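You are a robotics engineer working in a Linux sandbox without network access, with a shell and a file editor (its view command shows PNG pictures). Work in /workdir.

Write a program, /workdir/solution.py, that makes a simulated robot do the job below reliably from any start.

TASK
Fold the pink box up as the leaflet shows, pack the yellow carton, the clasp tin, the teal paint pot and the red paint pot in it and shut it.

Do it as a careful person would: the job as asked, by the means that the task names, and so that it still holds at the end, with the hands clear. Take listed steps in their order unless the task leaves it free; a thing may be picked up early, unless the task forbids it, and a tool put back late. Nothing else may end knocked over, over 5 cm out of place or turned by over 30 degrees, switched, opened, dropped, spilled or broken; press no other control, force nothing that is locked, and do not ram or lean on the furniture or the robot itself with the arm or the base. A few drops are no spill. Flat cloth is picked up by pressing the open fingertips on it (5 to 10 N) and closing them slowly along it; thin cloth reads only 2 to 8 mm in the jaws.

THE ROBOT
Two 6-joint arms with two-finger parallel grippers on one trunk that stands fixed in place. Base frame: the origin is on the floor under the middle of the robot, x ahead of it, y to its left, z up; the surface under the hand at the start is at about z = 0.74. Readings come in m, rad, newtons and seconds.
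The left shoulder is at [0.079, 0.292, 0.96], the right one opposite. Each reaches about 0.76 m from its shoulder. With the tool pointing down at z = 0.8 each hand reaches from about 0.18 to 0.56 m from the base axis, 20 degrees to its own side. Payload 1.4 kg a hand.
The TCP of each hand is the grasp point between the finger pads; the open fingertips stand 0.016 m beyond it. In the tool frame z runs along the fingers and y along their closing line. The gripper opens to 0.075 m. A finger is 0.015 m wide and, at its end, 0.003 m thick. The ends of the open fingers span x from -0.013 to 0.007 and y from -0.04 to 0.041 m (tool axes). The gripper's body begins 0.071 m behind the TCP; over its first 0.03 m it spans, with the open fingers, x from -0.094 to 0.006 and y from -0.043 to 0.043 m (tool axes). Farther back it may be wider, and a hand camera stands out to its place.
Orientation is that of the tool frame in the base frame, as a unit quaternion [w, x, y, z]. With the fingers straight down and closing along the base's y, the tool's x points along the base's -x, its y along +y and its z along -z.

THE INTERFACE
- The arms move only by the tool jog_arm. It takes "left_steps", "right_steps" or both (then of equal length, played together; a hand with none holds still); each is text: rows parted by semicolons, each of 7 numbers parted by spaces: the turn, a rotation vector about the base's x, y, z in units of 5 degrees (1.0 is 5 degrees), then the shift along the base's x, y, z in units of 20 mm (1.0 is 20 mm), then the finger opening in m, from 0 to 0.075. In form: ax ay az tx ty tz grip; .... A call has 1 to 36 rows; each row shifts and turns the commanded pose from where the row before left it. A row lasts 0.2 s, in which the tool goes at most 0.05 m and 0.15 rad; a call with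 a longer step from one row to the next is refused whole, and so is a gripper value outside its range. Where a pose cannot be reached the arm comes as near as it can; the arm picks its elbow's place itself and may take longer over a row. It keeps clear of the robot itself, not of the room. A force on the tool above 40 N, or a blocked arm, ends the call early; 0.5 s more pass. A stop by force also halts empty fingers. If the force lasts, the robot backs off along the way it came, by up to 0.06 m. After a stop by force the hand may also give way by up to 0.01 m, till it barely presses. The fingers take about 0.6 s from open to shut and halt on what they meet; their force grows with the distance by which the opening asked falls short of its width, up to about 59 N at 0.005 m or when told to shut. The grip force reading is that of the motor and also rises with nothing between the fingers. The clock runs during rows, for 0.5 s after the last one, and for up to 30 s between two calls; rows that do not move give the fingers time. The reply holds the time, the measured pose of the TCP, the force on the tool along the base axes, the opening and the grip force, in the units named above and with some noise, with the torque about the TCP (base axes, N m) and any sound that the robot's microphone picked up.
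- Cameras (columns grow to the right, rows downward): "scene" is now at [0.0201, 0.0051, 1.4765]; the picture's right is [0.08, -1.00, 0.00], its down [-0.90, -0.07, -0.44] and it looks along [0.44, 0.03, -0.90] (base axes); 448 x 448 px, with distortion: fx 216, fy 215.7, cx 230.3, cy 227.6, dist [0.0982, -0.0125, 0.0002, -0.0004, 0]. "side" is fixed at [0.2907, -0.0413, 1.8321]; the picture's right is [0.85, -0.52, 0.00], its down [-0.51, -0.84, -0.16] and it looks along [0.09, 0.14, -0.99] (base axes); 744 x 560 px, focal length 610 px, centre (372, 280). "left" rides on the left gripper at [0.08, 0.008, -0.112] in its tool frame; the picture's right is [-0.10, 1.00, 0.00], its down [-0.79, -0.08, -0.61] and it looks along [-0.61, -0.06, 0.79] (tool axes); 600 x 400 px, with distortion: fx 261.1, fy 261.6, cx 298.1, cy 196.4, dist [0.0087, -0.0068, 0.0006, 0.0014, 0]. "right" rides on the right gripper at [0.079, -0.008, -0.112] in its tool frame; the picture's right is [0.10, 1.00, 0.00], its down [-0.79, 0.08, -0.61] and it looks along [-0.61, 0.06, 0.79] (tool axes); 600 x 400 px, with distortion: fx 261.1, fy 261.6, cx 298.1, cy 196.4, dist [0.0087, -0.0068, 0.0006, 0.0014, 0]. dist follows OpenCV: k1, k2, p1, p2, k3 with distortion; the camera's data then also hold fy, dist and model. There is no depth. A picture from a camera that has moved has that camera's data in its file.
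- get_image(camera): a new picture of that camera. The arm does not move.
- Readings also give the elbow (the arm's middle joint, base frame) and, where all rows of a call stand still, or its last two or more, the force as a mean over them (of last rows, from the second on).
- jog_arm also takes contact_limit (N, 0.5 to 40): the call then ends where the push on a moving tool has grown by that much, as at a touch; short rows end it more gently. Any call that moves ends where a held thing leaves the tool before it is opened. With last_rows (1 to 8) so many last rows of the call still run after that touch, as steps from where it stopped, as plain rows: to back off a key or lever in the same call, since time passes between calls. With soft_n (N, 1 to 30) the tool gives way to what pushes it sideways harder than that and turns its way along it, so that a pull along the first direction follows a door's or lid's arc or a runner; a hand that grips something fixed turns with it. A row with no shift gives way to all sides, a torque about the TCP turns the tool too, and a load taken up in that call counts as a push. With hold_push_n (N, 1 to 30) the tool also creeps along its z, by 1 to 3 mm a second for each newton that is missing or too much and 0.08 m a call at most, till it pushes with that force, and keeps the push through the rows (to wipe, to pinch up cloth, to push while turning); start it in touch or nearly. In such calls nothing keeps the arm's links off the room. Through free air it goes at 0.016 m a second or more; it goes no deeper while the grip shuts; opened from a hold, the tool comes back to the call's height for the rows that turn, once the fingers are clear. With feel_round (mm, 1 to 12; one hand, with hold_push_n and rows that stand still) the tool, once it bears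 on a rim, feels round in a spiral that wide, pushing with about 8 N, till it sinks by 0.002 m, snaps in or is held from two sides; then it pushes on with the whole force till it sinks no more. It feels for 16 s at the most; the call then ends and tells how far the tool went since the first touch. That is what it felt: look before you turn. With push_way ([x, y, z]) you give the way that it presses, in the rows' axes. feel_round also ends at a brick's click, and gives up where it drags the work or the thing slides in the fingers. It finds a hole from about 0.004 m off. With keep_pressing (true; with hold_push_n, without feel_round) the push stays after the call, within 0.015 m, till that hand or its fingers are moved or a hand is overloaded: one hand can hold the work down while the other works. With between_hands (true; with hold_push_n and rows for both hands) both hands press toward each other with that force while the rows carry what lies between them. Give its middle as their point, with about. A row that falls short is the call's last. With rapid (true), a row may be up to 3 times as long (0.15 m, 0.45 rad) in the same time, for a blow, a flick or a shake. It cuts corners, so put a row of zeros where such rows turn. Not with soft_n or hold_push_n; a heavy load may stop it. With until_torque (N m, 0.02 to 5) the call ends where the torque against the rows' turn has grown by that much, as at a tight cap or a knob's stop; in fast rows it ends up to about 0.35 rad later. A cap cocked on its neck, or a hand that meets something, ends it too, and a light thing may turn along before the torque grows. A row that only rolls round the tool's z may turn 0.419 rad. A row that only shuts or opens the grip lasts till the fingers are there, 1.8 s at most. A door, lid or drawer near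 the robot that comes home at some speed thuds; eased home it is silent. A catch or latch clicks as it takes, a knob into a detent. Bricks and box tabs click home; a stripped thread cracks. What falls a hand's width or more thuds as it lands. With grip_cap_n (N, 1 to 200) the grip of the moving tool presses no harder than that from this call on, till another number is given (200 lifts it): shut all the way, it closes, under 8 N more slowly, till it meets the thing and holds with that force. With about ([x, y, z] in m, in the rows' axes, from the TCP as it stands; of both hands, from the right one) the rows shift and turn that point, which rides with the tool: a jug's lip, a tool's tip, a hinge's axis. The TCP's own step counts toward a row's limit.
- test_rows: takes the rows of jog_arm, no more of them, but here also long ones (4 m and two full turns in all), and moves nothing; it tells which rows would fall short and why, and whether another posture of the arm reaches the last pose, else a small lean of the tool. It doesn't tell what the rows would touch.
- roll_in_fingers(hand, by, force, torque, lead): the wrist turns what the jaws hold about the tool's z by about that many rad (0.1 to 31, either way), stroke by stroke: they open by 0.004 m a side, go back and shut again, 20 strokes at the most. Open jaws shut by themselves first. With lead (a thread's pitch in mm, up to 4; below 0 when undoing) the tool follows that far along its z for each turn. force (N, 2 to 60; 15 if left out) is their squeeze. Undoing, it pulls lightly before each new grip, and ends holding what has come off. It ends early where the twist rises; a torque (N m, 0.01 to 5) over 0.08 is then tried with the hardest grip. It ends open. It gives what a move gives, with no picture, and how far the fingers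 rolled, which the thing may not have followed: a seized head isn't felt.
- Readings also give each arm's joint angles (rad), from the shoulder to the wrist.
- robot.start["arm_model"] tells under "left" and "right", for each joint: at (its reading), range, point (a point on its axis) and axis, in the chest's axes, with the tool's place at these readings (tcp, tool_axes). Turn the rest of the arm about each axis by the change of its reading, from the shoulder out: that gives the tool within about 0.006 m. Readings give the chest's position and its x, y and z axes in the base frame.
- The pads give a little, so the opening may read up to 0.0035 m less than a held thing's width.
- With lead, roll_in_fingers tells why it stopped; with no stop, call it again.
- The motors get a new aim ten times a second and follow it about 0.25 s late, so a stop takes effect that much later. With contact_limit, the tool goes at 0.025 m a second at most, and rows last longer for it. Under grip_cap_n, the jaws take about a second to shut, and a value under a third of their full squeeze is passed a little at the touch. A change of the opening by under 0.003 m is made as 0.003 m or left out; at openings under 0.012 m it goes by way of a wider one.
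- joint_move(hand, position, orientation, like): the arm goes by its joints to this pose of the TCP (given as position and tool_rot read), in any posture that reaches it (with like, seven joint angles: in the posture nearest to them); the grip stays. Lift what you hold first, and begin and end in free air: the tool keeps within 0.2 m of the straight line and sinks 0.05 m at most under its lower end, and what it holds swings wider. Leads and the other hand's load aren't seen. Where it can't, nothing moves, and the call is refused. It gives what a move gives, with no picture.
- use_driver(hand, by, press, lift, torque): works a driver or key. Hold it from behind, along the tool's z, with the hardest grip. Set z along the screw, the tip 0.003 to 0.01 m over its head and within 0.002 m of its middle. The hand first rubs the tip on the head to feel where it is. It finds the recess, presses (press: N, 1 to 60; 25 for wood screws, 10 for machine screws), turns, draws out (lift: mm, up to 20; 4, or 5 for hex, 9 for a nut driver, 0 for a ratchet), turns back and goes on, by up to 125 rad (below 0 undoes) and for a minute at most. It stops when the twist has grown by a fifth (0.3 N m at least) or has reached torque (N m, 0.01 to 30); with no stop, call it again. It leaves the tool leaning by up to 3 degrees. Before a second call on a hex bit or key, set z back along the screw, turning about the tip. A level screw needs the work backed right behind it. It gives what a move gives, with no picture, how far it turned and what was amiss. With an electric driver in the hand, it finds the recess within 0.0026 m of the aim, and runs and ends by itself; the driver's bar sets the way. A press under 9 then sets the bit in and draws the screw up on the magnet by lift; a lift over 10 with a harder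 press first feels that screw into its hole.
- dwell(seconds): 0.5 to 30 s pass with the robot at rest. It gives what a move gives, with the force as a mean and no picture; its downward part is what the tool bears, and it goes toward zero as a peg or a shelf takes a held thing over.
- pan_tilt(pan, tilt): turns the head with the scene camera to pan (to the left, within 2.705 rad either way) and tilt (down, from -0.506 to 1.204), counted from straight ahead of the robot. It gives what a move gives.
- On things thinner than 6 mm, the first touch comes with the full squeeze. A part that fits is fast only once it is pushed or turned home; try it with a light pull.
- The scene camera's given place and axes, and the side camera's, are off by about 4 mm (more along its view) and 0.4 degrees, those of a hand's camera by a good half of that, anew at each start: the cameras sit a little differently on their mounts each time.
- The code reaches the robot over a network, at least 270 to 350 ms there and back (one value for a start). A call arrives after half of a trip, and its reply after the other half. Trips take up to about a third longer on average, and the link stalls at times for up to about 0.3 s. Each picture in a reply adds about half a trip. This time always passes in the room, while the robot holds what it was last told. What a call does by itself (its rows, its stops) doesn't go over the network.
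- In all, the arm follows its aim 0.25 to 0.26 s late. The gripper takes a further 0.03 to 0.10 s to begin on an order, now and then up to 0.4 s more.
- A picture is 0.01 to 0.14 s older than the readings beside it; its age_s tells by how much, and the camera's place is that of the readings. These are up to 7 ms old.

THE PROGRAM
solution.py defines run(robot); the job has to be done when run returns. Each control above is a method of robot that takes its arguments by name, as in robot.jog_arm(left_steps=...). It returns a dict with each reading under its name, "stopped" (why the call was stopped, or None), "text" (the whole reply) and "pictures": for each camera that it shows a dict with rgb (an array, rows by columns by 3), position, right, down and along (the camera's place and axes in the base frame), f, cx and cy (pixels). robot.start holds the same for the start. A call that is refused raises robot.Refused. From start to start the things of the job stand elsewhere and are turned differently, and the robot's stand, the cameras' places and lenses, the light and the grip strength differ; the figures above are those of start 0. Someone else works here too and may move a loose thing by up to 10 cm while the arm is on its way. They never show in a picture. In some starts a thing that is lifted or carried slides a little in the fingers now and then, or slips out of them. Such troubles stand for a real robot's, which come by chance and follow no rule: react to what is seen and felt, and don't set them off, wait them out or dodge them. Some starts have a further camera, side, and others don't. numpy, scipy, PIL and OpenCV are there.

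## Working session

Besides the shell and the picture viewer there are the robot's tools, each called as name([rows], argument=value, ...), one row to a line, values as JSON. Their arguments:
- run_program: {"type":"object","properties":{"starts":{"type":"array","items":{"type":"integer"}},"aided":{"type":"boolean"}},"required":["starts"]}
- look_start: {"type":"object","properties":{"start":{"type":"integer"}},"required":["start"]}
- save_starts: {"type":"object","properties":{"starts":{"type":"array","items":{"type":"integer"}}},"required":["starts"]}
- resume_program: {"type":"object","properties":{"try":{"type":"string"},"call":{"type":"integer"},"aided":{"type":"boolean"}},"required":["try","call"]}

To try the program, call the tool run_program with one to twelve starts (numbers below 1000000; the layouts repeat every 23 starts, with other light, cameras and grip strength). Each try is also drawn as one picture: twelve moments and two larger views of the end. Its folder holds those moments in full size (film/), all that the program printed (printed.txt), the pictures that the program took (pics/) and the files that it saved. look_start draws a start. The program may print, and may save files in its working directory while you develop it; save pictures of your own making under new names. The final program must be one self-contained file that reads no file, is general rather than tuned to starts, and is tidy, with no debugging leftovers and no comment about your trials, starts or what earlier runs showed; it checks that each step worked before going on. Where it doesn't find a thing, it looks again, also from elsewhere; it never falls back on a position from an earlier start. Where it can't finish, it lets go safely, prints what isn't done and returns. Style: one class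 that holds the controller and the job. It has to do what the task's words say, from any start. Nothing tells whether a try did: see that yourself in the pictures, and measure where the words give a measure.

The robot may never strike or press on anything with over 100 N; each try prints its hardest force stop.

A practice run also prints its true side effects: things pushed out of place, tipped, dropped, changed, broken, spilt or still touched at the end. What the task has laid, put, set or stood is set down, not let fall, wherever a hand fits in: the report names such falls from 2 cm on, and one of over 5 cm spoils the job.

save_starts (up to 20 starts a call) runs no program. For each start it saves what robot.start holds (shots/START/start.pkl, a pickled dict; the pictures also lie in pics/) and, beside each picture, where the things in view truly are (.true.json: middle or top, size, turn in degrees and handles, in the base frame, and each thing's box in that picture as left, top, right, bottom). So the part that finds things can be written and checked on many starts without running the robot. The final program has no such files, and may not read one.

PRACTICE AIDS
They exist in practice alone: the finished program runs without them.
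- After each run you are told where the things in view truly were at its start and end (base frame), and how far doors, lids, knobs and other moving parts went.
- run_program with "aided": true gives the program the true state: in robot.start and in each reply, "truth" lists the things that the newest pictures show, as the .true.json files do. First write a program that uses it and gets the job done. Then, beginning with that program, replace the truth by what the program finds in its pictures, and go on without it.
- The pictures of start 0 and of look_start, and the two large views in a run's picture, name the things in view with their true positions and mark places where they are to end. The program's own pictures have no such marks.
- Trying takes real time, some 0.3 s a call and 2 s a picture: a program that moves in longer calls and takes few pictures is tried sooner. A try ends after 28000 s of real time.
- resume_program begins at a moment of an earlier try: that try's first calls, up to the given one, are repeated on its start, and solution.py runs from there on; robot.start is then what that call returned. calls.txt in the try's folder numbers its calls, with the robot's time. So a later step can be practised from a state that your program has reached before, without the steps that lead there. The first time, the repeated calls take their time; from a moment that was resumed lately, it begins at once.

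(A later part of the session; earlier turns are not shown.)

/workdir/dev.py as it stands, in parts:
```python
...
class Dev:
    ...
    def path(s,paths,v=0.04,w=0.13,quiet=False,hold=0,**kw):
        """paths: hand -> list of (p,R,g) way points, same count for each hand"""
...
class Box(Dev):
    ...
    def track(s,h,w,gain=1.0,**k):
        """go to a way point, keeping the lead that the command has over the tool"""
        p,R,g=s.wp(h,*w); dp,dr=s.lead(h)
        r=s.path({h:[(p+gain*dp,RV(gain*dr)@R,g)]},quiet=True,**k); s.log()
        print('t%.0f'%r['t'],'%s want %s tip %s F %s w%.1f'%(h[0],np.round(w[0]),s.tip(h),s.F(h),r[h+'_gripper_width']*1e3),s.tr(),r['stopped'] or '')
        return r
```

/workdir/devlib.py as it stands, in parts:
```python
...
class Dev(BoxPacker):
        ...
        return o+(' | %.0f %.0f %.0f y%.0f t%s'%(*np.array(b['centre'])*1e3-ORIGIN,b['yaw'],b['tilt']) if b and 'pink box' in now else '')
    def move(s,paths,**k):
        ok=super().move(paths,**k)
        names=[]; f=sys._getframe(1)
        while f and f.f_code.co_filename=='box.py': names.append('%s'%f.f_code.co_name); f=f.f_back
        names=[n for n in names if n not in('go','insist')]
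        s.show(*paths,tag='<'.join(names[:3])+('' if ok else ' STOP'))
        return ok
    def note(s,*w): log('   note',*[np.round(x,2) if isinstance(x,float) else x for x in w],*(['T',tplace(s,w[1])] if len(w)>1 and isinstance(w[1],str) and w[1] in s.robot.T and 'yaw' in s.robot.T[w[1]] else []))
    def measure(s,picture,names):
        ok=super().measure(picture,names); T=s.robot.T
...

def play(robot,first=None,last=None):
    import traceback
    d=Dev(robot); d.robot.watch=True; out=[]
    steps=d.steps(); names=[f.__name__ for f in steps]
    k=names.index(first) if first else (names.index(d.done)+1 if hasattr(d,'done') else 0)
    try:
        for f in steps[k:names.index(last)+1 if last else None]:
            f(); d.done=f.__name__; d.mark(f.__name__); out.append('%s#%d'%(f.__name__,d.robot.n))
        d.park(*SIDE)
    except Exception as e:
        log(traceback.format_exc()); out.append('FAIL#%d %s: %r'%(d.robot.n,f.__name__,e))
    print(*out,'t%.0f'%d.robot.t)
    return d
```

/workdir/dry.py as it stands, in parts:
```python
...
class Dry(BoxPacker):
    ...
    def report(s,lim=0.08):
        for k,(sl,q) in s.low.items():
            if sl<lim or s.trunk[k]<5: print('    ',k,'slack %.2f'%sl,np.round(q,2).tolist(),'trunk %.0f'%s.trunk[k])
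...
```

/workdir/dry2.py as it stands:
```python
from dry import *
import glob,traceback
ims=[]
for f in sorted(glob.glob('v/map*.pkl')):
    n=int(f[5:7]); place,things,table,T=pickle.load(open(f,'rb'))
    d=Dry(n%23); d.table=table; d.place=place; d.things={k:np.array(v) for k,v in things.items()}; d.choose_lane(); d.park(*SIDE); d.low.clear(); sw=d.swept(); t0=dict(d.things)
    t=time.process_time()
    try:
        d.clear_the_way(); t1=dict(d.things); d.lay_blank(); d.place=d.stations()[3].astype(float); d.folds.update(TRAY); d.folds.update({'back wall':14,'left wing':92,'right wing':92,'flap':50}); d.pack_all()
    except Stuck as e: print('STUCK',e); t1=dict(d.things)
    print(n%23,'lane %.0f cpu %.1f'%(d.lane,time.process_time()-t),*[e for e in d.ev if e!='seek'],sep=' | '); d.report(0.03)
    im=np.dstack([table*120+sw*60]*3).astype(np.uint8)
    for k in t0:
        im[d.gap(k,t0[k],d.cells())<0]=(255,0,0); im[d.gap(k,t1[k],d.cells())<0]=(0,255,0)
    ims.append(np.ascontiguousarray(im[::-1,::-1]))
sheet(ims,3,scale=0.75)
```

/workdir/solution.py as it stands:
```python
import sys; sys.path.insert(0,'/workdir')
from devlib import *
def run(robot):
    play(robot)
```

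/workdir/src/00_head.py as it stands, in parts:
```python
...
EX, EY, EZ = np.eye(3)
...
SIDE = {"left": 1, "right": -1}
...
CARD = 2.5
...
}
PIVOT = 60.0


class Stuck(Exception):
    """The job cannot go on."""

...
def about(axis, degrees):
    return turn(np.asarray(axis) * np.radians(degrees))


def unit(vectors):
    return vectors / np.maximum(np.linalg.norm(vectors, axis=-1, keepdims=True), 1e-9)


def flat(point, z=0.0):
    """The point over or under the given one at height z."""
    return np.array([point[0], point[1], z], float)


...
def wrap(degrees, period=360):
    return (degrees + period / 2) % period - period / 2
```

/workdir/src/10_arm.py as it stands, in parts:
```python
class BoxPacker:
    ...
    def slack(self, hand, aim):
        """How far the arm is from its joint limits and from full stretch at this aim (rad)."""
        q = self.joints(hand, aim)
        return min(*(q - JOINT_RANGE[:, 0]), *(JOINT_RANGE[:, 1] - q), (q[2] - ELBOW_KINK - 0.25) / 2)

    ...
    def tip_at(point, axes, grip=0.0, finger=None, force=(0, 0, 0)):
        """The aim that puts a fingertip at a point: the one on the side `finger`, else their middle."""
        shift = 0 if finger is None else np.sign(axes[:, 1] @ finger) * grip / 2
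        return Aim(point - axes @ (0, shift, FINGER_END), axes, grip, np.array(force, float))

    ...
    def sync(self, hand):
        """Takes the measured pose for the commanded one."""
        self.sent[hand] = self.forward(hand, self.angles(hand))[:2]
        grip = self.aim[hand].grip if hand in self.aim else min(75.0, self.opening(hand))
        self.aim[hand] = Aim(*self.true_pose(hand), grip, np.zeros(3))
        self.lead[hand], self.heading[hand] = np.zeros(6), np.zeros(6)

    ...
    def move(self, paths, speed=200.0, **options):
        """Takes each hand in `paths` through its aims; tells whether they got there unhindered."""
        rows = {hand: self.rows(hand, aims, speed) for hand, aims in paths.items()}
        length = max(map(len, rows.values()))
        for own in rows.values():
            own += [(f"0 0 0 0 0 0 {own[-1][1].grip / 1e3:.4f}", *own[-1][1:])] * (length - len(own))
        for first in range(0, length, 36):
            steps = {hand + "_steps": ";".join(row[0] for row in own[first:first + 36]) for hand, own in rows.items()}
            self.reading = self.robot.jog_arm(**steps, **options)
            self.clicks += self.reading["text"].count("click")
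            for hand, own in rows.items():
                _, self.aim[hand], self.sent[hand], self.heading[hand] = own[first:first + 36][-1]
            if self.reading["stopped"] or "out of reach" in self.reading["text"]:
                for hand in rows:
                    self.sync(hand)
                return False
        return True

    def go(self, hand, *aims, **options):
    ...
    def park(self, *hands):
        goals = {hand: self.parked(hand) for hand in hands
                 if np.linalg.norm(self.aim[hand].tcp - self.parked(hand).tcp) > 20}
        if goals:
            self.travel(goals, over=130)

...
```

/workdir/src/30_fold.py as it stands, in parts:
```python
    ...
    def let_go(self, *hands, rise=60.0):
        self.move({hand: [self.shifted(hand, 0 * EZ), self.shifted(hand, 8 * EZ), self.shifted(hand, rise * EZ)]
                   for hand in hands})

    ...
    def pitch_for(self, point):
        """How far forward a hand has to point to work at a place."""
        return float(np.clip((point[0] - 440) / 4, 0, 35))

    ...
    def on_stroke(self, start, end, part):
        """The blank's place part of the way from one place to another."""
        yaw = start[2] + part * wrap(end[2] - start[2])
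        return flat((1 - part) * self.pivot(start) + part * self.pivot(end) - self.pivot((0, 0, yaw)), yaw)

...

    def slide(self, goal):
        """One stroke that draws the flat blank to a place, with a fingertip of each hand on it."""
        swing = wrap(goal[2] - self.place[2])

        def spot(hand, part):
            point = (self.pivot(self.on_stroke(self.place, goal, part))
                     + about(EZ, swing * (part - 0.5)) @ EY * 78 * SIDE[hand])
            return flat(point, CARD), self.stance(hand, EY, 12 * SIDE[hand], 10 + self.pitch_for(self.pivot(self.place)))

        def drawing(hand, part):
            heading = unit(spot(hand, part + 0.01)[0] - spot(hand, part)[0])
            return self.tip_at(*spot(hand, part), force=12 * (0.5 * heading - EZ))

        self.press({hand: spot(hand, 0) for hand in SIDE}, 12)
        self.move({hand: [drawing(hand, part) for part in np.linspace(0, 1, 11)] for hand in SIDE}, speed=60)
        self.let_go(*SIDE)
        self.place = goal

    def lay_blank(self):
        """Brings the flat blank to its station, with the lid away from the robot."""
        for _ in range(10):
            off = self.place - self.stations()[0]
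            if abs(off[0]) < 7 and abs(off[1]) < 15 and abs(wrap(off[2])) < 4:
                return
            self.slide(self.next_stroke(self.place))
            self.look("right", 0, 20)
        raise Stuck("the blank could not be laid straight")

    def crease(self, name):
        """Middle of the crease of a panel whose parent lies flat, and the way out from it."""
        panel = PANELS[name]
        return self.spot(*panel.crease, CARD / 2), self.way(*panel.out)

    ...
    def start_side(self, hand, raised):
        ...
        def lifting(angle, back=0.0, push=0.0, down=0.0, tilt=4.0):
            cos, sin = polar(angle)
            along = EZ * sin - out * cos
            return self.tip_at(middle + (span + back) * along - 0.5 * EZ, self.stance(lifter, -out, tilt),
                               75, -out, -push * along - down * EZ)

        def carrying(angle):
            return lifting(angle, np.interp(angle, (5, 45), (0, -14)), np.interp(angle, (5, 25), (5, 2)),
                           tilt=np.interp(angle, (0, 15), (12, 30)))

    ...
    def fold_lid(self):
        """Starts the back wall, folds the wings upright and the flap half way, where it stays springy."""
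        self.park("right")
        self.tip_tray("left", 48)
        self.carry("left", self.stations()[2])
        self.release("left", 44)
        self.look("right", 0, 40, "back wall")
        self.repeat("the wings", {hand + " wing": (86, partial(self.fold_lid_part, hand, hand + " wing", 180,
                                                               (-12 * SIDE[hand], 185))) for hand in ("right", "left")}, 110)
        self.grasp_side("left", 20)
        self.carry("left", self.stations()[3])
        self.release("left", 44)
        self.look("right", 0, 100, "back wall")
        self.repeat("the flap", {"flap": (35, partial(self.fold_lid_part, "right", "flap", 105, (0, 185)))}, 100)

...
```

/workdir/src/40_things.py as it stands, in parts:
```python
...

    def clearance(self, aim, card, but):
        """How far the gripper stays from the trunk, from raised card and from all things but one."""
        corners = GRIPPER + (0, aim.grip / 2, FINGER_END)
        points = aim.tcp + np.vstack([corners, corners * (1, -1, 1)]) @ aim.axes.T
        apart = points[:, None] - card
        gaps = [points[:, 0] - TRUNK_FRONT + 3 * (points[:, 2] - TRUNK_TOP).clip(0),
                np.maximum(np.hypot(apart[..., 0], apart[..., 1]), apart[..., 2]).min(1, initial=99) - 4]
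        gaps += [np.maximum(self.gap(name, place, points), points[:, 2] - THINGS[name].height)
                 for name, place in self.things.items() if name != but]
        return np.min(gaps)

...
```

```bash
cd /workdir && sed -n '/MARK clear_the_way/,$p' runs/048_start27/log.txt | grep -v '!!' | grep -v "travel\|settle\|let_go" | cut -c1-210 | head -40
```

```text
== MARK clear_the_way call 94 t169  | 548 127 1 y77 t0
#99 t177 press<slide<lay_blank l tip [73.  88.8  0.5] err [-0.3  1.9 -2. ] F [ 0 -1 17] w0 r tip [-74.4  32.8  -1.1] err [-1.  -0.4 -3.5] F [-5  4 16] w0  | 548 127 1 y77 t0
#100 t182 slide<lay_blank l tip [-70.   88.6   1.3] err [ 3.5 -1.5 -1.2] F [ 6  0 14] w0 r tip [-229.2   76.8   -0.2] err [-0.1  0.7 -2.7] F [ 6 -3  9] w0  | 500 -13 1 y64 t0
   LOOK #104 True share 0.97 [499.  -14.7  64.2] err [-1.  -0.7  0.2] 
#108 t197 press<slide<lay_blank l tip [ 50.3 121.6   0.3] err [ 0.   2.  -2.2] F [ 0  3 13] w0 r tip [-51.3   2.   -0.5] err [-0.8  1.6 -2.9] F [-4  2  7] w0  | 500 -14 1 y64 t0
#109 t200 slide<lay_blank l tip [53.6 84.   0.2] err [-5.9 14.8 -2.1] F [ 1 10 14] w0 r tip [-95.   59.1   0.4] err [ 0.9 -3.9 -2.2] F [ 3 -6  8] w0  | 492 -49 1 y45 t0
   LOOK #113 False share 0.20 [466.7 -71.   15.9] err [-25.3 -20.  -28.1] 
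   LOOK #120 True share 0.92 [490.8 -50.9  44.4] err [-1.2  0.1  0.4] 
#123 t227 press<slide<lay_blank l tip [ 27.1 134.8   0.2] err [-0.1  1.6 -2.3] F [-1  4 14] w0 r tip [-29.1 -11.7  -1.2] err [-1.8  1.4 -3.6] F [-4  1 13] w0  | 492 -51 1 y44 t0
#124 t230 slide<lay_blank l tip [ 52.2 118.    0.3] err [-11.5  12.4  -2. ] F [-4 10 13] w0 r tip [-77.   45.1   0.5] err [ 3.2 -1.9 -2.1] F [ 4 -5  8] w0  | 483 -59 1 y34 t0
   LOOK #128 False share 0.15 [433.3 -48.4  -1.1] err [-50.7  10.6 -35.1] 
   LOOK #135 True share 0.97 [482.  -59.7  34.2] err [-2.  -0.7  0.2] 
#139 t259 press<slide<lay_blank l tip [ 14.5 138.3   0.5] err [ 0.4  1.5 -2. ] F [ 2 -2 16] w0 r tip [-17.5 -17.8  -1.1] err [-3.5 -1.1 -3.6] F [-3  1 10] w0  | 484 -59 1 y34 t0
#140 t262 slide<lay_blank l tip [ 40.8 125.3   0.5] err [-15.6   7.9  -1.8] F [-7  8 12] w0 r tip [-76.9  33.8   0.4] err [-1.8 -0.9 -2.2] F [ 3 -5  7] w0  | 478 -67 1 y25 t0
   LOOK #144 False share 0.11 [418.1 -54.9 -11.8] err [-60.9  12.1 -36.8] 
   LOOK #151 True share 0.97 [476.2 -65.9  24.9] err [-2.8  1.1 -0.1] 
#156 t292 press<slide<lay_blank l tip [  2.2 140.9   0.2] err [ 0.9  2.9 -2.2] F [-1  4 14] w0 r tip [ -3.8 -17.8  -0.6] err [-2.4  0.3 -3.1] F [ 3 -1 11] w0  | 479 -67 1 y25 t0
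#157 t295 slide<lay_blank l tip [ 28.8 135.6   0.3] err [-15.6   7.4  -2. ] F [-7  4 12] w0 r tip [-70.7  24.1   0.8] err [ 1.1 -0.9 -1.7] F [ 7 -4  7] w0  | 472 -69 1 y17 t0
   LOOK #161 False share 0.13 [405.1 -44.5 -23.7] err [-67.9  24.5 -40.7] 
   LOOK #168 True share 0.95 [470.7 -69.6  17.2] err [-2.3 -0.6  0.2] 
#171 t322 press<slide<lay_blank l tip [-10.3 139.4   0.3] err [-0.9  2.  -2.1] F [-1  2 15] w0 r tip [  5.  -18.4  -0.4] err [-4.1 -1.  -2.8] F [2 1 8] w0  | 473 -69 1 y17 t0
#172 t325 slide<lay_blank l tip [ 14.5 140.1   0.1] err [-18.6   5.2  -2.2] F [-11   8  14] w0 r tip [-64.4  16.2   0.4] err [ 3.5 -0.8 -2.2] F [ 6 -5  9] w0  | 467 -70 1 y10 t0
   LOOK #176 False share 0.13 [395.4 -38.7 -27.4] err [-72.6  31.3 -37.4] 
   LOOK #183 True share 0.97 [466.  -69.8  10.5] err [-2.   0.2  0.5] 
#188 t355 press<slide<lay_blank l tip [-16.5 138.7   0.7] err [ 1.6  2.7 -1.8] F [-1 -1 10] w0 r tip [ 17.8 -17.1  -0.9] err [-0.3 -1.3 -3.4] F [-1  1 10] w0  | 468 -70 1 y10 t0
#189 t358 slide<lay_blank l tip [ 11.2 141.5   0.7] err [-11.    4.3  -1.7] F [-10   6  12] w0 r tip [-53.3   9.8   0.2] err [11.4  1.3 -2.5] F [ 7 -4 10] w0  | 458 -69 1 y3 t0
   LOOK #193 False share 0.14 [378.6 -61.5 -34.6] err [-79.4   6.5 -37.6] 
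   LOOK #200 True share 0.97 [456.  -68.5   3. ] err [-2.  -0.5  0. ] 
#204 t387 press<slide<lay_blank l tip [-28.  134.8   0.7] err [ 0.   1.8 -1.7] F [ 1 -1 13] w0 r tip [ 25.3 -15.8  -1. ] err [-2.5 -2.8 -3.4] F [-1  0 12] w0  | 458 -68 1 y3 t0
#205 t390 slide<lay_blank l tip [ -4.3 137.1   0.5] err [-18.1  -0.1  -1.7] F [-11   5  11] w0 r tip [-52.7  -3.    0.6] err [ 3.  -0.9 -1.9] F [ 8 -2  8] w0  | 452 -70 1 y-4 t0
   LOOK #209 False share 0.19 [379.3 -61.  -43.7] err [-74.7   9.  -39.7] 
   LOOK #216 True share 0.97 [452.2 -71.3  -4.1] err [-1.8 -1.3 -0.1] 
#220 t418 press<slide<lay_blank l tip [-36.6 129.    0.5] err [ 0.1  0.1 -2. ] F [ 0 -1 14] w0 r tip [33.6 -9.1 -0.9] err [-3.  -0.2 -3.3] F [ 1 -1 12] w0  | 454 -70 1 y-4 t0
#221 t421 slide<lay_blank l tip [-22.4 135.1  -0. ] err [-22.3  -5.4  -2.3] F [-13   0  15] w0 r tip [-41.6  -3.9   0.3] err [ 9.4  1.9 -2.4] F [ 9 -3 11] w0  | 448 -70 1 y-9 t0
   LOOK #225 False share 0.16 [372.6 -47.  -47.3] err [-77.4  22.  -37.3] 
   LOOK #232 True share 0.96 [448.1 -70.1  -9.8] err [-1.9 -1.1  0.2] 
#236 t450 press<slide<lay_blank l tip [-45.  127.1   1.6] err [-1.5  2.3 -0.9] F [ 2 -2  8] w0 r tip [40.2 -5.5 -0.7] err [-3.2 -0.6 -3.1] F [ 2  1 13] w0  | 450 -69 1 y-10 t0
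#237 t453 slide<lay_blank l tip [-15.9 141.6   2.1] err [-7.2  1.7 -0.3] F [-9  2  7] w0 r tip [-43.   -8.    0.6] err [ 3.1  3.3 -2. ] F [ 8 -1  8] w0  | 432 -63 1 y-22 t0
   LOOK #241 False share 0.10 [386.2 -34.2 -53.7] err [-45.8  28.8 -31.7] 
   LOOK #248 True share 0.95 [428.  -62.6 -21.9] err [-4.   0.4  0.1] 
```

```bash
cd /workdir && grep "LOOK\|MARK\|>>" runs/048_start25/log.txt | cut -c1-250; sed -n '/MARK fold_front/,$p' runs/048_start25/log.txt | grep -v '!!' | grep -v "park\|settle\|let_go" | cut -c1-200 | head -36
```

```text
== MARK survey call 44 t85  | 422 -108 1 y-71 t0
== MARK clear_the_way call 87 t149  | 422 -108 1 y-71 t0
   LOOK #95 True share 0.99 [385.4 -55.  -79.3] err [ 6.4 -1.  -0.3] 
   LOOK #104 True share 0.93 [377.5 -43.2 -85. ] err [ 6.5 -1.2  0. ] 
   LOOK #114 True share 0.97 [377.2 -42.6 -85.2] err [ 7.2 -1.6 -0.2] 
   LOOK #121 True share 1.00 [376.8 -41.9 -85.6] err [ 6.8 -0.9 -0.6] 
   LOOK #128 True share 1.00 [376.4 -41.3 -85.8] err [ 6.4 -0.3  0.2] 
   LOOK #136 True share 0.94 [375.9 -41.  -85.8] err [ 6.9 -1.   0.2] 
   LOOK #144 True share 0.98 [376.8 -40.8 -86. ] err [ 7.8 -0.8 -0. ] 
== MARK lay_blank call 145 t274  | 369 -40 1 y-86 t0
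   LOOK #165 True share 1.00 [375.2 -41.1 -85.9] err [ 6.2 -1.1  0.1] LS 16/21 RS 16/13
   LOOK #199 True share 0.89 [374.2 -39.7 -86.1] err [ 5.2 -1.7 -0.1] LS 81/81 RS 84/84
== MARK fold_sides call 200 t388 LS=81 RS=84 LFE=-9 RFE=-23 LBE=-9 RBE=-23 | 369 -38 1 y-86 t0
   LOOK #252 True share 0.89 [373.7 -38.5 -86.3] err [ 4.7 -0.5 -0.3] RFE 83/82 RBE 78/82 LFE 79/78 LBE 79/82
== MARK fold_ears call 253 t482 LS=76 RS=78 LFE=78 RFE=82 LBE=82 RBE=82 | 369 -38 1 y-86 t0
   LOOK #263 True share 0.91 [404.2 -35.5 -44.1] err [ 4.2 -1.5 -0.1] 
   >> #278 stopped in row 2 (right hand): the held thing left the tool; the commanded pose is now the measured one
   >> #291 heard: click, click
== MARK fold_front call 296 t554 LS=91 RS=89 LFE=90 RFE=90 LBE=81 RBE=82 FW=89 WT=80 IW=99 | 397 -22 1 y-44 t0
   LOOK #310 True share 0.98 [345.5 -30.5 -90.1] err [ 4.5 -0.5 -0.1] BW 16/16
   >> #316 stopped in row 12 (right hand): the force on the tool passed its limit at 46 N (the readings are from after the stop); the commanded pose is now the measured one
   >> #317 stopped in row 3 (right hand): the force on the tool passed its limit at 45 N (the readings are from after the stop); the commanded pose is now the measured one
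   LOOK #335 False share 0.33 [350.9 -24.3 -91.9] err [  6.9 -16.3  -1.9] RW 88/33 LW 14/1
   LOOK #342 True share 0.95 [351.9  -8.2 -89.2] err [ 7.9 -0.2  0.8] RW 10/33 LW -13/1
   LOOK #369 True share 0.93 [350.2 -10.7 -89.9] err [7.2 0.3 0.1] RW 104/98 LW 43/42
   LOOK #384 True share 0.94 [350.6 -10.5 -89.7] err [ 7.6 -0.5  0.3] RW 103/98 LW 48/44
   LOOK #399 True share 0.95 [349.4 -10.  -89.8] err [6.4 1.  0.2] RW 103/98 LW 47/44
== MARK fold_front call 296 t554 LS=91 RS=89 LFE=90 RFE=90 LBE=81 RBE=82 FW=89 WT=80 IW=99 | 397 -22 1 y-44 t0
#298 t561 tip_tray<fold_lid l tip [-95.2  20.3  19.6] err [-6.8  0.2  5.6] F [ 0  0 -2] w2  | 392 -28 8 y-45 t2
#299 t564 tip_tray<fold_lid l tip [-93.6  47.5  52.1] err [-5.2 -0.1  4.6] F [-5 -4  4] w2 LS=90 LBE=86 RBE=85 BW=45 LID=4 | 409 -13 59 y-45 t49
#300 t567 tip_tray<fold_lid l tip [-94.5  17.7  21. ] err [-6.2 -2.2  7. ] F [ 5  1 -3] w2 LBE=81 RBE=82 BW=16 | 389 -31 7 y-45 t3
#301 t570 carry<fold_lid l tip [-92.3  38.2  22.4] err [-5.9 -1.5  8.4] F [-5 -1  0] w2  | 339 -28 9 y-90 t3
#305 t574 release<fold_lid l tip [-89.5  17.3  15.1] err [-1.3 -2.8  1.1] F [-3 -4  5] w2  | 341 -30 4 y-90 t2
#306 t576 release<fold_lid l tip [-89.6  17.2  15.5] err [-1.4 -2.8  1.5] F [-2 -2  1] w44  | 341 -30 1 y-90 t0
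#307 t577 release<fold_lid l tip [-85.1  25.9  79.6] err [ 2.9  5.4 -4.4] F [-1 -1 -3] w44 LID=-0 | 341 -30 1 y-90 t0
#309 t584 travel<look<fold_lid r tip [-10.2  26.3 142.9] err [-1.2  0.1  0.6] F [ 4 -5 -1] w0  | 341 -30 1 y-90 t0
   LOOK #310 True share 0.98 [345.5 -30.5 -90.1] err [ 4.5 -0.5 -0.1] BW 16/16
#312 t592 travel<fold_lid_part<repeat r tip [121.3 186.3  26.1] err [-0.8  3.2 -0.3] F [0 0 1] w70 l tip [ 15.2 168.2  58.7] err [ 3.  -4.8  7.1] F [0 0 1] w0  | 341 -30 1 y-90 t0
#314 t595 fold_lid_part<repeat<fold_lid r tip [ 86.  181.1  25.7] err [ 1.  -1.9 -0.7] F [ 1 -3  2] w70  | 341 -30 1 y-90 t0
#315 t598 fold_lid_part<repeat<fold_lid l tip [  5.7 180.8  -2.9] err [-6.1 -3.9 -5.2] F [-3 -5 25] w0 RW=16 | 343 -30 20 y-90 t15
   >> #316 stopped in row 12 (right hand): the force on the tool passed its limit at 46 N (the readings are from after the stop); the commanded pose is now the measured one
#316 t601 fold_lid_part<repeat<fold_lid STOP r tip [ 72.9 179.1   9.3] err [0. 0. 0.] F [6 0 6] w26 BW=14 RW=45 | 344 -26 19 y-91 t13
   >> #317 stopped in row 3 (right hand): the force on the tool passed its limit at 45 N (the readings are from after the stop); the commanded pose is now the measured one
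#317 t602 fold_lid_part<repeat<fold_lid STOP r tip [ 68.6 182.6   9.8] err [0. 0. 0.] F [ 2 -5  5] w26  | 344 -25 18 y-90 t13
#318 t605 fold_lid_part<repeat<fold_lid r tip [ 82.7 177.8  30.8] err [ 1.2 -5.  -7.5] F [ 0  4 -2] w26 RW=37 | 344 -9 15 y-91 t11
#319 t607 fold_lid_part<repeat<fold_lid l tip [ 44.5 221.5  86.5] err [30.9 42.5 41.5] F [ 1  4 -2] w0 RW=33 | 344 -9 1 y-91 t0
#322 t616 travel<fold_lid_part<repeat l tip [-85.4 221.5  80.4] err [35.7 36.4 51.4] F [-1 -1  1] w70 r tip [-12.8 169.9  47.7] err [-0.9 -3.1 -3.9] F [ 0 -1  2] w0  | 345 -8 1 y-90 t0
#326 t621 fold_lid_part<repeat<fold_lid l tip [-78.6 206.1  43.1] err [ 6.1 21.9 15.6] F [-2 -4  3] w70  | 345 -9 10 y-90 t7
#327 t624 fold_lid_part<repeat<fold_lid r tip [ -7.9 179.6  -3.8] err [ 3.9 -5.  -6. ] F [ 3 -5 26] w0  | 346 -9 18 y-90 t13
#328 t627 fold_lid_part<repeat<fold_lid l tip [-53.6 199.2  13.1] err [-7.7 15.2  1.3] F [0 1 3] w26  | 346 -9 18 y-90 t13
#329 t630 fold_lid_part<repeat<fold_lid l tip [-57.9 199.   10.7] err [-11.8  14.9  -1.1] F [3 3 4] w25  | 346 -8 18 y-90 t13
#330 t633 fold_lid_part<repeat<fold_lid l tip [-76.4 207.4  53.5] err [ 4.7 23.1 13.9] F [ 1  5 -3] w26  | 346 -8 18 y-90 t13
#331 t634 fold_lid_part<repeat<fold_lid r tip [-12.6 176.5  40.5] err [-0.7 -0.7 -2.1] F [-3  5 -3] w0  | 344 -8 1 y-90 t0
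#334 t642 travel<look<repeat r tip [ -8.4  76.  146. ] err [ 0.4 -3.6 -3.7] F [ 7 -9 -2] w0  | 344 -8 1 y-90 t0
   LOOK #335 False share 0.33 [350.9 -24.3 -91.9] err [  6.9 -16.3  -1.9] RW 88/33 LW 14/1
#337 t650 travel<swing_aside<overview l tip [-417.2  -90.3  316. ] err [36.9 40.5 49.9] F [0 1 1] w26 r tip [ 393.3 -138.1  260.1] err [-0.5 -5.3 -4.8] F [-1  0 -2] w0  | 344 -8 1 y-90 t0
#341 t658 travel<look<repeat r tip [ -9.1  55.4 153.4] err [-0.1 -4.9 -4.6] F [ 7 -8 -3] w0  | 344 -8 1 y-90 t0
   LOOK #342 True share 0.95 [351.9  -8.2 -89.2] err [ 7.9 -0.2  0.8] RW 10/33 LW -13/1
#344 t667 travel<fold_lid_part<repeat r tip [121.3 178.   24.9] err [-0.7 -4.9 -1.3] F [ 1 -3  6] w70 l tip [ 47.2 211.1 105. ] err [33.5 36.2 50.9] F [0 0 2] w0  | 344 -8 1 y-90 t0
#348 t671 fold_lid_part<repeat<fold_lid r tip [ 86.1 188.3  26.1] err [ 0.9  4.9 -0.4] F [ 1 -4  2] w70  | 344 -8 1 y-90 t0
#349 t674 fold_lid_part<repeat<fold_lid l tip [  6.  178.6   2.4] err [-5.9 -6.3 -0. ] F [4 3 6] w0  | 345 -8 18 y-90 t13
#350 t678 fold_lid_part<repeat<fold_lid r tip [ 52.8 188.6  12. ] err [7.1 5.4 0.5] F [12 -9 22] w26 RW=172 | 345 -6 18 y-90 t13
#351 t681 fold_lid_part<repeat<fold_lid r tip [ 53.  186.4   6.8] err [ 7.3  3.2 -4.7] F [13 -6 29] w25  | 345 -6 18 y-90 t13
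```

```bash
cd /workdir && sed -n '/^#351/,$p' runs/048_start25/log.txt | grep -v '!!' | grep "fold_lid_part<rep" | grep -v "let_go\|park\|settle" | cut -c1-200 | head -22; echo; sed -n '/LOOK #266/,/LOOK #289/p' runs/048_start41/log.txt | grep -v '!!' | grep "fold_lid_part<rep" | grep -v "let_go\|park\|settle" | cut -c1-200; grep ">>" runs/047_start33/printed.txt | head -3
```

```text
#351 t681 fold_lid_part<repeat<fold_lid r tip [ 53.  186.4   6.8] err [ 7.3  3.2 -4.7] F [13 -6 29] w25  | 345 -6 18 y-90 t13
#352 t683 fold_lid_part<repeat<fold_lid r tip [ 84.  188.7  35.9] err [ 2.4  5.3 -2.7] F [-1  5 -2] w26 RW=100 | 345 -6 18 y-90 t13
#353 t685 fold_lid_part<repeat<fold_lid l tip [ 16.5 182.6  49.6] err [4.3 5.2 6.7] F [ 1  0 -3] w0  | 343 -6 12 y-90 t8
#356 t695 travel<fold_lid_part<repeat l tip [-83.5 221.7  82.1] err [37.6 36.6 53.1] F [-1  0  2] w70 r tip [-14.5 169.9  49.1] err [-2.6 -3.2 -2.5] F [0 0 3] w0  | 343 -6 1 y-90 t0
#360 t700 fold_lid_part<repeat<fold_lid l tip [-79.6 210.9  44.6] err [ 5.2 26.5 16.9] F [ 0 -5  2] w70  | 341 -8 1 y-91 t0
#361 t703 fold_lid_part<repeat<fold_lid r tip [ -8.9 180.9  -2.5] err [ 2.9 -4.1 -4.9] F [ 5 -5 26] w0 LW=22 | 345 -11 17 y-90 t13
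#362 t706 fold_lid_part<repeat<fold_lid l tip [-52.2 201.9  13.1] err [-6.3 17.8  1.3] F [-1 -3  4] w26 LW=43 | 345 -11 18 y-90 t13
#363 t709 fold_lid_part<repeat<fold_lid l tip [-56.5 200.6  11.4] err [-10.4  16.4  -0.4] F [2 4 4] w25  | 345 -11 18 y-90 t13
#364 t712 fold_lid_part<repeat<fold_lid l tip [-74.5 210.4  54.2] err [ 6.6 26.  14.6] F [ 2  4 -2] w26  | 345 -11 18 y-90 t13
#365 t713 fold_lid_part<repeat<fold_lid r tip [-11.4 177.6  41.5] err [ 0.5  0.3 -1.2] F [-4  5 -3] w0  | 343 -11 2 y-90 t1
#371 t730 travel<fold_lid_part<repeat l tip [-85.9 221.2  80. ] err [35.1 36.1 51. ] F [-1 -1  2] w70 r tip [-12.3 168.8  49.3] err [-0.4 -4.3 -2.3] F [1 0 3] w0  | 343 -11 5 y-90 t3
#375 t734 fold_lid_part<repeat<fold_lid l tip [-78.1 211.3  45. ] err [ 6.7 26.8 17.5] F [-2 -6  3] w70  | 343 -11 1 y-90 t0
#376 t737 fold_lid_part<repeat<fold_lid r tip [-10.3 179.1  -4.6] err [ 1.5 -5.6 -6.8] F [ 4 -6 26] w0 LW=48 | 345 -10 18 y-90 t13
#377 t740 fold_lid_part<repeat<fold_lid l tip [-52.1 201.9  13.2] err [-6.2 17.9  1.3] F [-1 -4  4] w26 LW=45 | 346 -10 18 y-90 t13
#378 t744 fold_lid_part<repeat<fold_lid l tip [-54.8 201.7  11.5] err [-8.8 17.5 -0.3] F [2 4 4] w26  | 346 -10 18 y-90 t13
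#379 t746 fold_lid_part<repeat<fold_lid l tip [-75.5 210.6  53.8] err [ 5.7 26.3 14.2] F [ 1  5 -2] w26  | 346 -10 18 y-90 t13
#380 t748 fold_lid_part<repeat<fold_lid r tip [-13.9 176.   39.9] err [-2.1 -1.1 -2.7] F [-4  7 -2] w0  | 343 -10 3 y-90 t1
#386 t764 travel<fold_lid_part<repeat l tip [-85.7 221.2  80.1] err [35.4 36.1 51.1] F [-1  1  1] w70 r tip [-13.1 169.5  47.6] err [-1.2 -3.6 -4. ] F [0 0 2] w0  | 343 -11 6 y-90 t4
#390 t769 fold_lid_part<repeat<fold_lid l tip [-79.7 208.1  43.8] err [ 5.1 23.8 16.3] F [-1 -4  2] w70  | 342 -11 1 y-90 t0
#391 t772 fold_lid_part<repeat<fold_lid r tip [ -7.  180.5  -3.1] err [ 4.8 -4.3 -5.4] F [ 3 -6 27] w0  | 345 -11 18 y-90 t13
#392 t775 fold_lid_part<repeat<fold_lid l tip [-54.3 200.6  13. ] err [-8.3 16.6  1.2] F [-1 -2  3] w26  | 345 -11 18 y-90 t13
#393 t778 fold_lid_part<repeat<fold_lid l tip [-57.9 200.   10.9] err [-11.8  15.8  -0.9] F [3 4 4] w25  | 345 -11 18 y-90 t13

#268 t527 travel<fold_lid_part<repeat r tip [121.1 180.5  27.3] err [-0.9 -2.6  0.9] F [0 0 3] w70 l tip [ 10.1 169.5  53.6] err [-1.8 -2.2 -1.1] F [-2 -3  3] w0  | 354 -2 1 y-89 t0
#270 t530 fold_lid_part<repeat<fold_lid r tip [ 83.8 184.7  27.4] err [-1.2  1.8  1. ] F [0 1 0] w70  | 354 -2 1 y-89 t0
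#271 t533 fold_lid_part<repeat<fold_lid l tip [  8.5 181.1  -3.9] err [-3.5 -3.6 -6.2] F [-1 -1 22] w0 BW=15 RW=14 | 358 0 20 y-90 t15
#272 t536 fold_lid_part<repeat<fold_lid r tip [ 49.8 185.2  11.7] err [4.3 2.1 0.1] F [ 6 -5 17] w26 RW=172 | 358 0 20 y-90 t15
#273 t539 fold_lid_part<repeat<fold_lid r tip [ 50.8 182.7   8.8] err [ 5.3 -0.2 -2.7] F [ 5 -2 22] w26  | 358 0 20 y-90 t15
#274 t542 fold_lid_part<repeat<fold_lid r tip [ 82.6 183.7  37. ] err [ 1.2  0.7 -1.5] F [-2  4 -2] w27 RW=100 | 358 0 20 y-90 t15
#275 t544 fold_lid_part<repeat<fold_lid l tip [ 11.9 176.7  43.3] err [-0.1  0.9 -2.4] F [ 1  0 -1] w0  | 356 0 11 y-90 t7
#278 t553 travel<fold_lid_part<repeat l tip [-126.2  182.1   24. ] err [-4.2 -0.9 -2.4] F [ 0 -3  2] w70 r tip [-11.7 171.6  57. ] err [ 0.3 -0.   2.3] F [ 0 -1  3] w0  | 356 0 1 y-90 t0
#280 t556 fold_lid_part<repeat<fold_lid l tip [-82.7 182.8  27.5] err [ 2.3 -0.3  1.1] F [ 0 -1  1] w70  | 356 0 1 y-90 t0
#281 t559 fold_lid_part<repeat<fold_lid r tip [-11.5 178.4  -3.1] err [ 0.6 -6.4 -5.5] F [ 1 -1 24] w0 LW=14 | 361 2 19 y-90 t14
#282 t562 fold_lid_part<repeat<fold_lid l tip [-48.  182.6  11.4] err [-2.4 -0.4 -0.1] F [-10  -7  18] w26 LW=172 | 361 2 19 y-90 t15
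#283 t565 fold_lid_part<repeat<fold_lid l tip [-48.7 180.4   8.9] err [-3.2 -2.6 -2.6] F [-8 -2 26] w26  | 361 2 20 y-90 t15
#284 t568 fold_lid_part<repeat<fold_lid l tip [-78.6 182.2  39.2] err [ 2.7 -0.9  0.5] F [ 1  2 -2] w26 LW=100 | 361 2 19 y-90 t14
#285 t570 fold_lid_part<repeat<fold_lid r tip [-12.2 174.2  42.6] err [-0.1 -1.7 -3.2] F [-2  5 -2] w0  | 359 2 6 y-90 t4
   >> #63 left hand out of reach, approached as far as the arm can: row 6 (row 6: the arm would meet the robot's body; short by 0.022 m and 0.07 rad)
```

```bash
cd /workdir && cat > ed.py <<'E'
def sub(f,a,b,n=1):
    f={'h':'src/00_head.py','a':'src/10_arm.py','s':'src/20_see.py','f':'src/30_fold.py','t':'src/40_things.py','j':'src/50_job.py','d':'devlib.py'}.get(f,f)
    s=open(f).read(); assert a in s,(f,a); open(f,'w').write(s.replace(a,b) if n==0 else s.replace(a,b,n))
def method(f,name,new):
    """replace a whole method (with its decorator)"""
    import re
    f={'h':'src/00_head.py','a':'src/10_arm.py','s':'src/20_see.py','f':'src/30_fold.py','t':'src/40_things.py','j':'src/50_job.py','d':'devlib.py'}.get(f,f)
    s=open(f).read()
    m=re.search(r'(    @staticmethod\n)?    def %s\(.*?(?=\n\n    (?:def |@|# -)|\n\n\n|\n*\Z)'%name,s,re.S); assert m,name
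    new=new.strip('\n'); open(f,'w').write(s[:m.start()]+new+s[m.end()+(2 if not new else 0):])
E
python3 - <<'E'
from ed import *
sub('a','''            if self.reading["stopped"] or "out of reach" in self.reading["text"]:
                for hand in rows:
                    self.sync(hand)
                return False
        return True
''','''            if self.reading["stopped"]:
                bearing = {hand: [aim] for hand, aim in self.aim.items() if hand not in paths and aim.force.any()}
                for hand in SIDE:
                    self.sync(hand)
                if bearing:
                    self.move(bearing, speed=60)
                return False
            if "out of reach" in self.reading["text"]:
                for hand in paths:
                    self.sync(hand)
                return False
        return True
''')
sub('f','''            return lifting(angle, np.interp(angle, (5, 45), (0, -14)), np.interp(angle, (5, 25), (5, 2)),
                           tilt=np.interp(angle, (0, 15), (12, 30)))''','''            under = np.interp(angle, (5, 45), (0, 14)) + np.interp(angle, (0, 10), (2, 11 if raised else 4))
            return lifting(angle, -under, np.interp(angle, (5, 25), (5, 2)), tilt=np.interp(angle, (0, 15), (12, 30)))''')
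sub('h','''PIVOT = 60.0
''','''PIVOT = 60.0
# Points near the blank's rim by which it is drawn over the table.
HOLDS = [(0, -140), (0, 266)] + [(side * u, v) for side in (1, -1) for u, v in
                                 ((108, -95), (108, 0), (108, 92), (98, 195), (55, -140), (45, 266), (50, 0), (50, 150))]
''')
method('f','slide','''
    def slide(self, goal):
        """One stroke that draws the flat blank to a place, with a fingertip of each hand on it.

        The fingertips stand as far apart as they can, or they would slip instead of turning it.
        """
        parts = np.linspace(0, 1, 11)
        places = [self.on_stroke(self.place, goal, part) for part in parts]
        tracks = [np.array([flat(place, CARD) + about(EZ, place[2]) @ flat(hold) for place in places]) for hold in HOLDS]

        def stance(hand, track):
            return self.stance(hand, EY, 12 * SIDE[hand], 10 + self.pitch_for(track.max(0)))

        def usable(hand, track):
            aims = [self.tip_at(point, stance(hand, track)) for point in track[::5]]
            return track[:, 0].min() > 325 and all(
                self.slack(hand, aim) > 0.15 and self.clearance(aim) > 4 for aim in aims)

        def drawing(hand, track):
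            heading = unit(np.gradient(track, axis=0))
            return [self.tip_at(point, stance(hand, track), force=12 * (0.55 * way - EZ)) for point, way in zip(track, heading)]

        pairs = itertools.product(*([track for track in tracks if usable(hand, track)] for hand in SIDE))
        pairs = [pair for pair in pairs if (pair[0] - pair[1])[:, 1].min() > 100]
        if not pairs:
            raise Stuck("the hands cannot reach the blank")
        pair = dict(zip(SIDE, max(pairs, key=lambda pair: np.linalg.norm(pair[0][0] - pair[1][0]))))
        self.press({hand: (track[0], stance(hand, track)) for hand, track in pair.items()}, 12)
        self.move({hand: drawing(hand, track) for hand, track in pair.items()}, speed=60)
        self.let_go(*SIDE)
        self.place = goal
''')
sub('f','if abs(off[0]) < 7 and abs(off[1]) < 15 and abs(wrap(off[2])) < 4:','if -6 < off[0] < 18 and abs(off[1]) < 16 and abs(wrap(off[2])) < 6:')
sub('t','def clearance(self, aim, card, but):','def clearance(self, aim, card=np.zeros((0, 3)), but=None):')
sub('f','''"flap", 105, (0, 185)))}, 100)''','''"flap", 105, (0, 185)))}, 190)''')
sub('f','''hand + " wing": (86,''','''hand + " wing": (82,''')
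sub('d','''    def move(s,paths,**k):
        ok=super().move(paths,**k)
''','''    fine=()
    def move(s,paths,**k):
        f=sys._getframe(1)
        while f.f_code.co_name in('go','insist'): f=f.f_back
        if f.f_code.co_name in s.fine and max(map(len,paths.values()))>1 and len(paths)==1:
            (h,aims),=paths.items()
            return all(s.move({h:[a]},**k) for i,a in enumerate(aims) if i==0 or a is not aims[i-1])
        ok=super().move(paths,**k)
''')
sub('d','def play(robot,first=None,last=None):','def play(robot,first=None,last=None,fine=()):')
sub('d',"d=Dev(robot); d.robot.watch=True; out=[]","d=Dev(robot); d.robot.watch=False; out=[]; d.fine=fine")
open('solution.py','w').write('''import sys; sys.path.insert(0,'/workdir')
from devlib import *
def run(robot):
    play(robot,fine=('fold_lid_part',))
''')
E
sed -i 's/d.clear_the_way(); t1/d.clear_the_way(); d.ev=[]; t1/' dry2.py; cat > dry3.py <<'E'
from dry import *
import glob
class D(Dry):
    def press(s,spots,force,others=None):
        s.ev.append('/'.join('%.0f,%.0f'%tuple((about(EZ,-s.place[2])@(p-flat(s.place)))[:2]) for p,_ in spots.values())); super().press(spots,force,others)
for n in range(23):
    d=D(n); d.things={}; d.park(*SIDE); d.low.clear()
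    try: d.lay_blank()
    except Stuck as e: print(e)
    print(n,d.ev); d.report()
E
python3 dry3.py
```

```text
0 ['-45,266/108,-0', '-45,266/108,-0']
1 ['-108,-0/98,195']
2 ['-45,266/108,-0']
3 ['-45,266/108,-0']
4 ['98,195/-108,-95', '98,195/-55,-140', '-45,266/55,-140', '-45,266/108,-0', '-45,266/108,-0']
5 ['-108,-0/98,195']
6 ['-108,-0/45,266']
7 ['-108,0/98,195']
8 ['-108,0/45,266', '-108,0/45,266']
9 ['-45,266/108,-0', '-45,266/108,-0']
10 ['-45,266/108,0', '-45,266/108,-0']
11 ['-108,-0/45,266']
12 ['-45,266/55,-140', '-45,266/108,-0']
13 ['-108,0/45,266', '-108,0/45,266']
14 ['-108,0/45,266']
15 ['-108,0/45,266']
16 ['50,150/-55,-140', '45,266/-55,-140', '-45,266/108,-95', '-45,266/108,0']
17 ['-108,0/45,266']
18 ['-108,0/45,266']
19 ['-45,266/108,-0', '-45,266/108,-0']
20 ['-108,-0/45,266']
21 ['-45,266/108,-95', '-45,266/108,-0']
22 ['-108,-0/45,266']
```

```bash
cd /workdir && python3 - <<'E'
from ed import *
sub('f','''max(pairs, key=lambda pair: np.linalg.norm(pair[0][0] - pair[1][0]))))''','''max(pairs, key=lambda pair: (
            min(np.linalg.norm(pair[0][0] - pair[1][0]), 300) - np.max(pair, initial=500) / 3))))''')
E
python3 dry3.py | tr '\n' ' '
```

```text
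0 ['-98,195/108,-0', '-98,195/108,-0'] 1 ['-108,-0/98,195'] 2 ['-98,195/108,-0'] 3 ['-98,195/108,-0'] 4 ['98,195/-108,0', '98,195/-108,-95', '-45,266/55,-140', '-98,195/108,-0', '-98,195/108,-0'] 5 ['-108,-0/98,195'] 6 ['-108,-0/98,195'] 7 ['-108,0/98,195'] 8 ['-108,0/98,195', '-108,0/98,195'] 9 ['-98,195/108,-0', '-98,195/108,-0'] 10 ['-98,195/108,0', '-98,195/108,-0'] 11 ['-98,195/108,0'] 12 ['-98,195/55,-140', '-98,195/108,-0'] 13 ['-108,0/98,195', '-108,0/98,195'] 14 ['-98,195/108,-0'] 15 ['-108,0/98,195'] 16 ['50,150/-108,-95', '45,266/-55,-140', '-98,195/108,-95', '-98,195/108,0'] 17 ['-98,195/108,-0'] 18 ['-98,195/108,-0'] 19 ['-98,195/108,-0', '-98,195/108,-0'] 20 ['-108,-0/98,195'] 21 ['-98,195/108,-95', '-98,195/108,-0'] 22 ['-108,-0/98,195'] 
```

resume_program(try="048_start25", call=296, aided=true)

```text
start 25: the program ran to its end; ended at 1005 s after 266 calls; force stops 0; side effects: none; picture: runs/049_start25/film.png
truly, at the start (base frame, m): pink box middle [0.422, -0.108, 0.741], turned -71.0 degrees; yellow carton middle [0.358, -0.302, 0.753], turned 151.0 degrees; pink box inside top [0.423, -0.108, 0.743], turned -71.0 degrees; clasp tin middle [0.526, -0.367, 0.751], turned -172.0 degrees; teal paint pot middle [0.354, 0.064, 0.756], turned 128.0 degrees; red paint pot middle [0.516, 0.096, 0.756], turned -149.0 degrees; pink box right front ear middle [0.365, -0.242, 0.741], turned to -0.0 degrees (shut 90.0, open 0.0); pink clay dish middle [0.29, 0.414, 0.751], turned -90.0 degrees; price tag middle [0.375, 0.37, 0.765], turned -90.0 degrees; pink box wall top middle [0.308, -0.147, 0.741], turned to -0.0 degrees (shut 90.0, open 0.0); pink box inner wall middle [0.284, -0.155, 0.741], turned to 0.0 degrees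 (shut 90.0, open 0.0); pink box front wall middle [0.332, -0.138, 0.741], turned to -0.0 degrees (shut 90.0, open 0.0); green clay dish middle [0.29, 0.326, 0.751], turned -90.0 degrees; pink box right side middle [0.457, -0.211, 0.741], turned to 0.0 degrees (shut 90.0, open 0.0); card holder middle [0.375, 0.37, 0.747], turned -90.0 degrees; green cat key ring middle [0.28, 0.537, 0.773], turned -90.0 degrees
truly, at the end (base frame, m): pink box middle [0.397, 0.029, 0.741], turned -178.0 degrees; yellow carton middle [0.368, 0.01, 0.756], turned -178.0 degrees; pink box inside top [0.397, 0.027, 0.743], turned -178.0 degrees; clasp tin middle [0.443, 0.012, 0.754], turned -155.0 degrees; teal paint pot middle [0.426, 0.065, 0.759], turned 133.0 degrees; red paint pot middle [0.363, 0.063, 0.759], turned 153.0 degrees; green clay dish middle [0.29, 0.326, 0.751], turned -90.0 degrees; price tag middle [0.375, 0.37, 0.765], turned -90.0 degrees; pink clay dish middle [0.29, 0.414, 0.751], turned -90.0 degrees; pink box right lid wing middle [0.318, -0.04, 0.84], turned to 95.5 degrees (shut 90.0, open 0.0); pink box lid flap middle [0.398, -0.026, 0.919], turned to 27.9 degrees (shut 90.0, open 0.0); card holder middle [0.375, 0.37, 0.747], turned -90.0 degrees; stepped side panel middle [0.5, 0.332, 0.854], turned -90.0 degrees; pink box lid middle [0.399, -0.054, 0.841], turned to 52.7 degrees (shut 90.0, open 0.0); pink box right front ear middle [0.336, 0.095, 0.765], turned to 89.6 degrees (shut 90.0, open 0.0); pink box wall top middle [0.394, 0.097, 0.787], turned to 82.0 degrees (shut 90.0, open 0.0)
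truly, parts that move: pink box right front ear turns from 90 (shut) to 0 (open) degrees: -0 at the start, -47.6 to 153.1 on the way, 89.6 at the end; pink box wall top turns from 90 (shut) to 0 (open) degrees: -0 at the start, -0 to 98.5 on the way, 82 at the end; pink box inner wall turns from 90 (shut) to 0 (open) degrees: 0 at the start, 0 to 109 on the way, 97 at the end; pink box front wall turns from 90 (shut) to 0 (open) degrees: -0 at the start, -0 to 90.8 on the way, 89.4 at the end; pink box right side turns from 90 (shut) to 0 (open) degrees: 0 at the start, 0 to 151.9 on the way, 89 at the end; pink box left side turns from 90 (shut) to 0 (open) degrees: 0 at the start, 0 to 145.8 on the way, 90.6 at the end; pink box left back ear turns from 90 (shut) to 0 (open) degrees: 0 at the start, -25.4 to 155.6 on the way, 89 at the end; pink box left front ear turns from 90 (shut) to 0 (open) degrees: -0 at the start, -25.4 to 147.8 on the way, 89.6 at the end
fold_lid#428 pack_all#532 close#561 t1005
```

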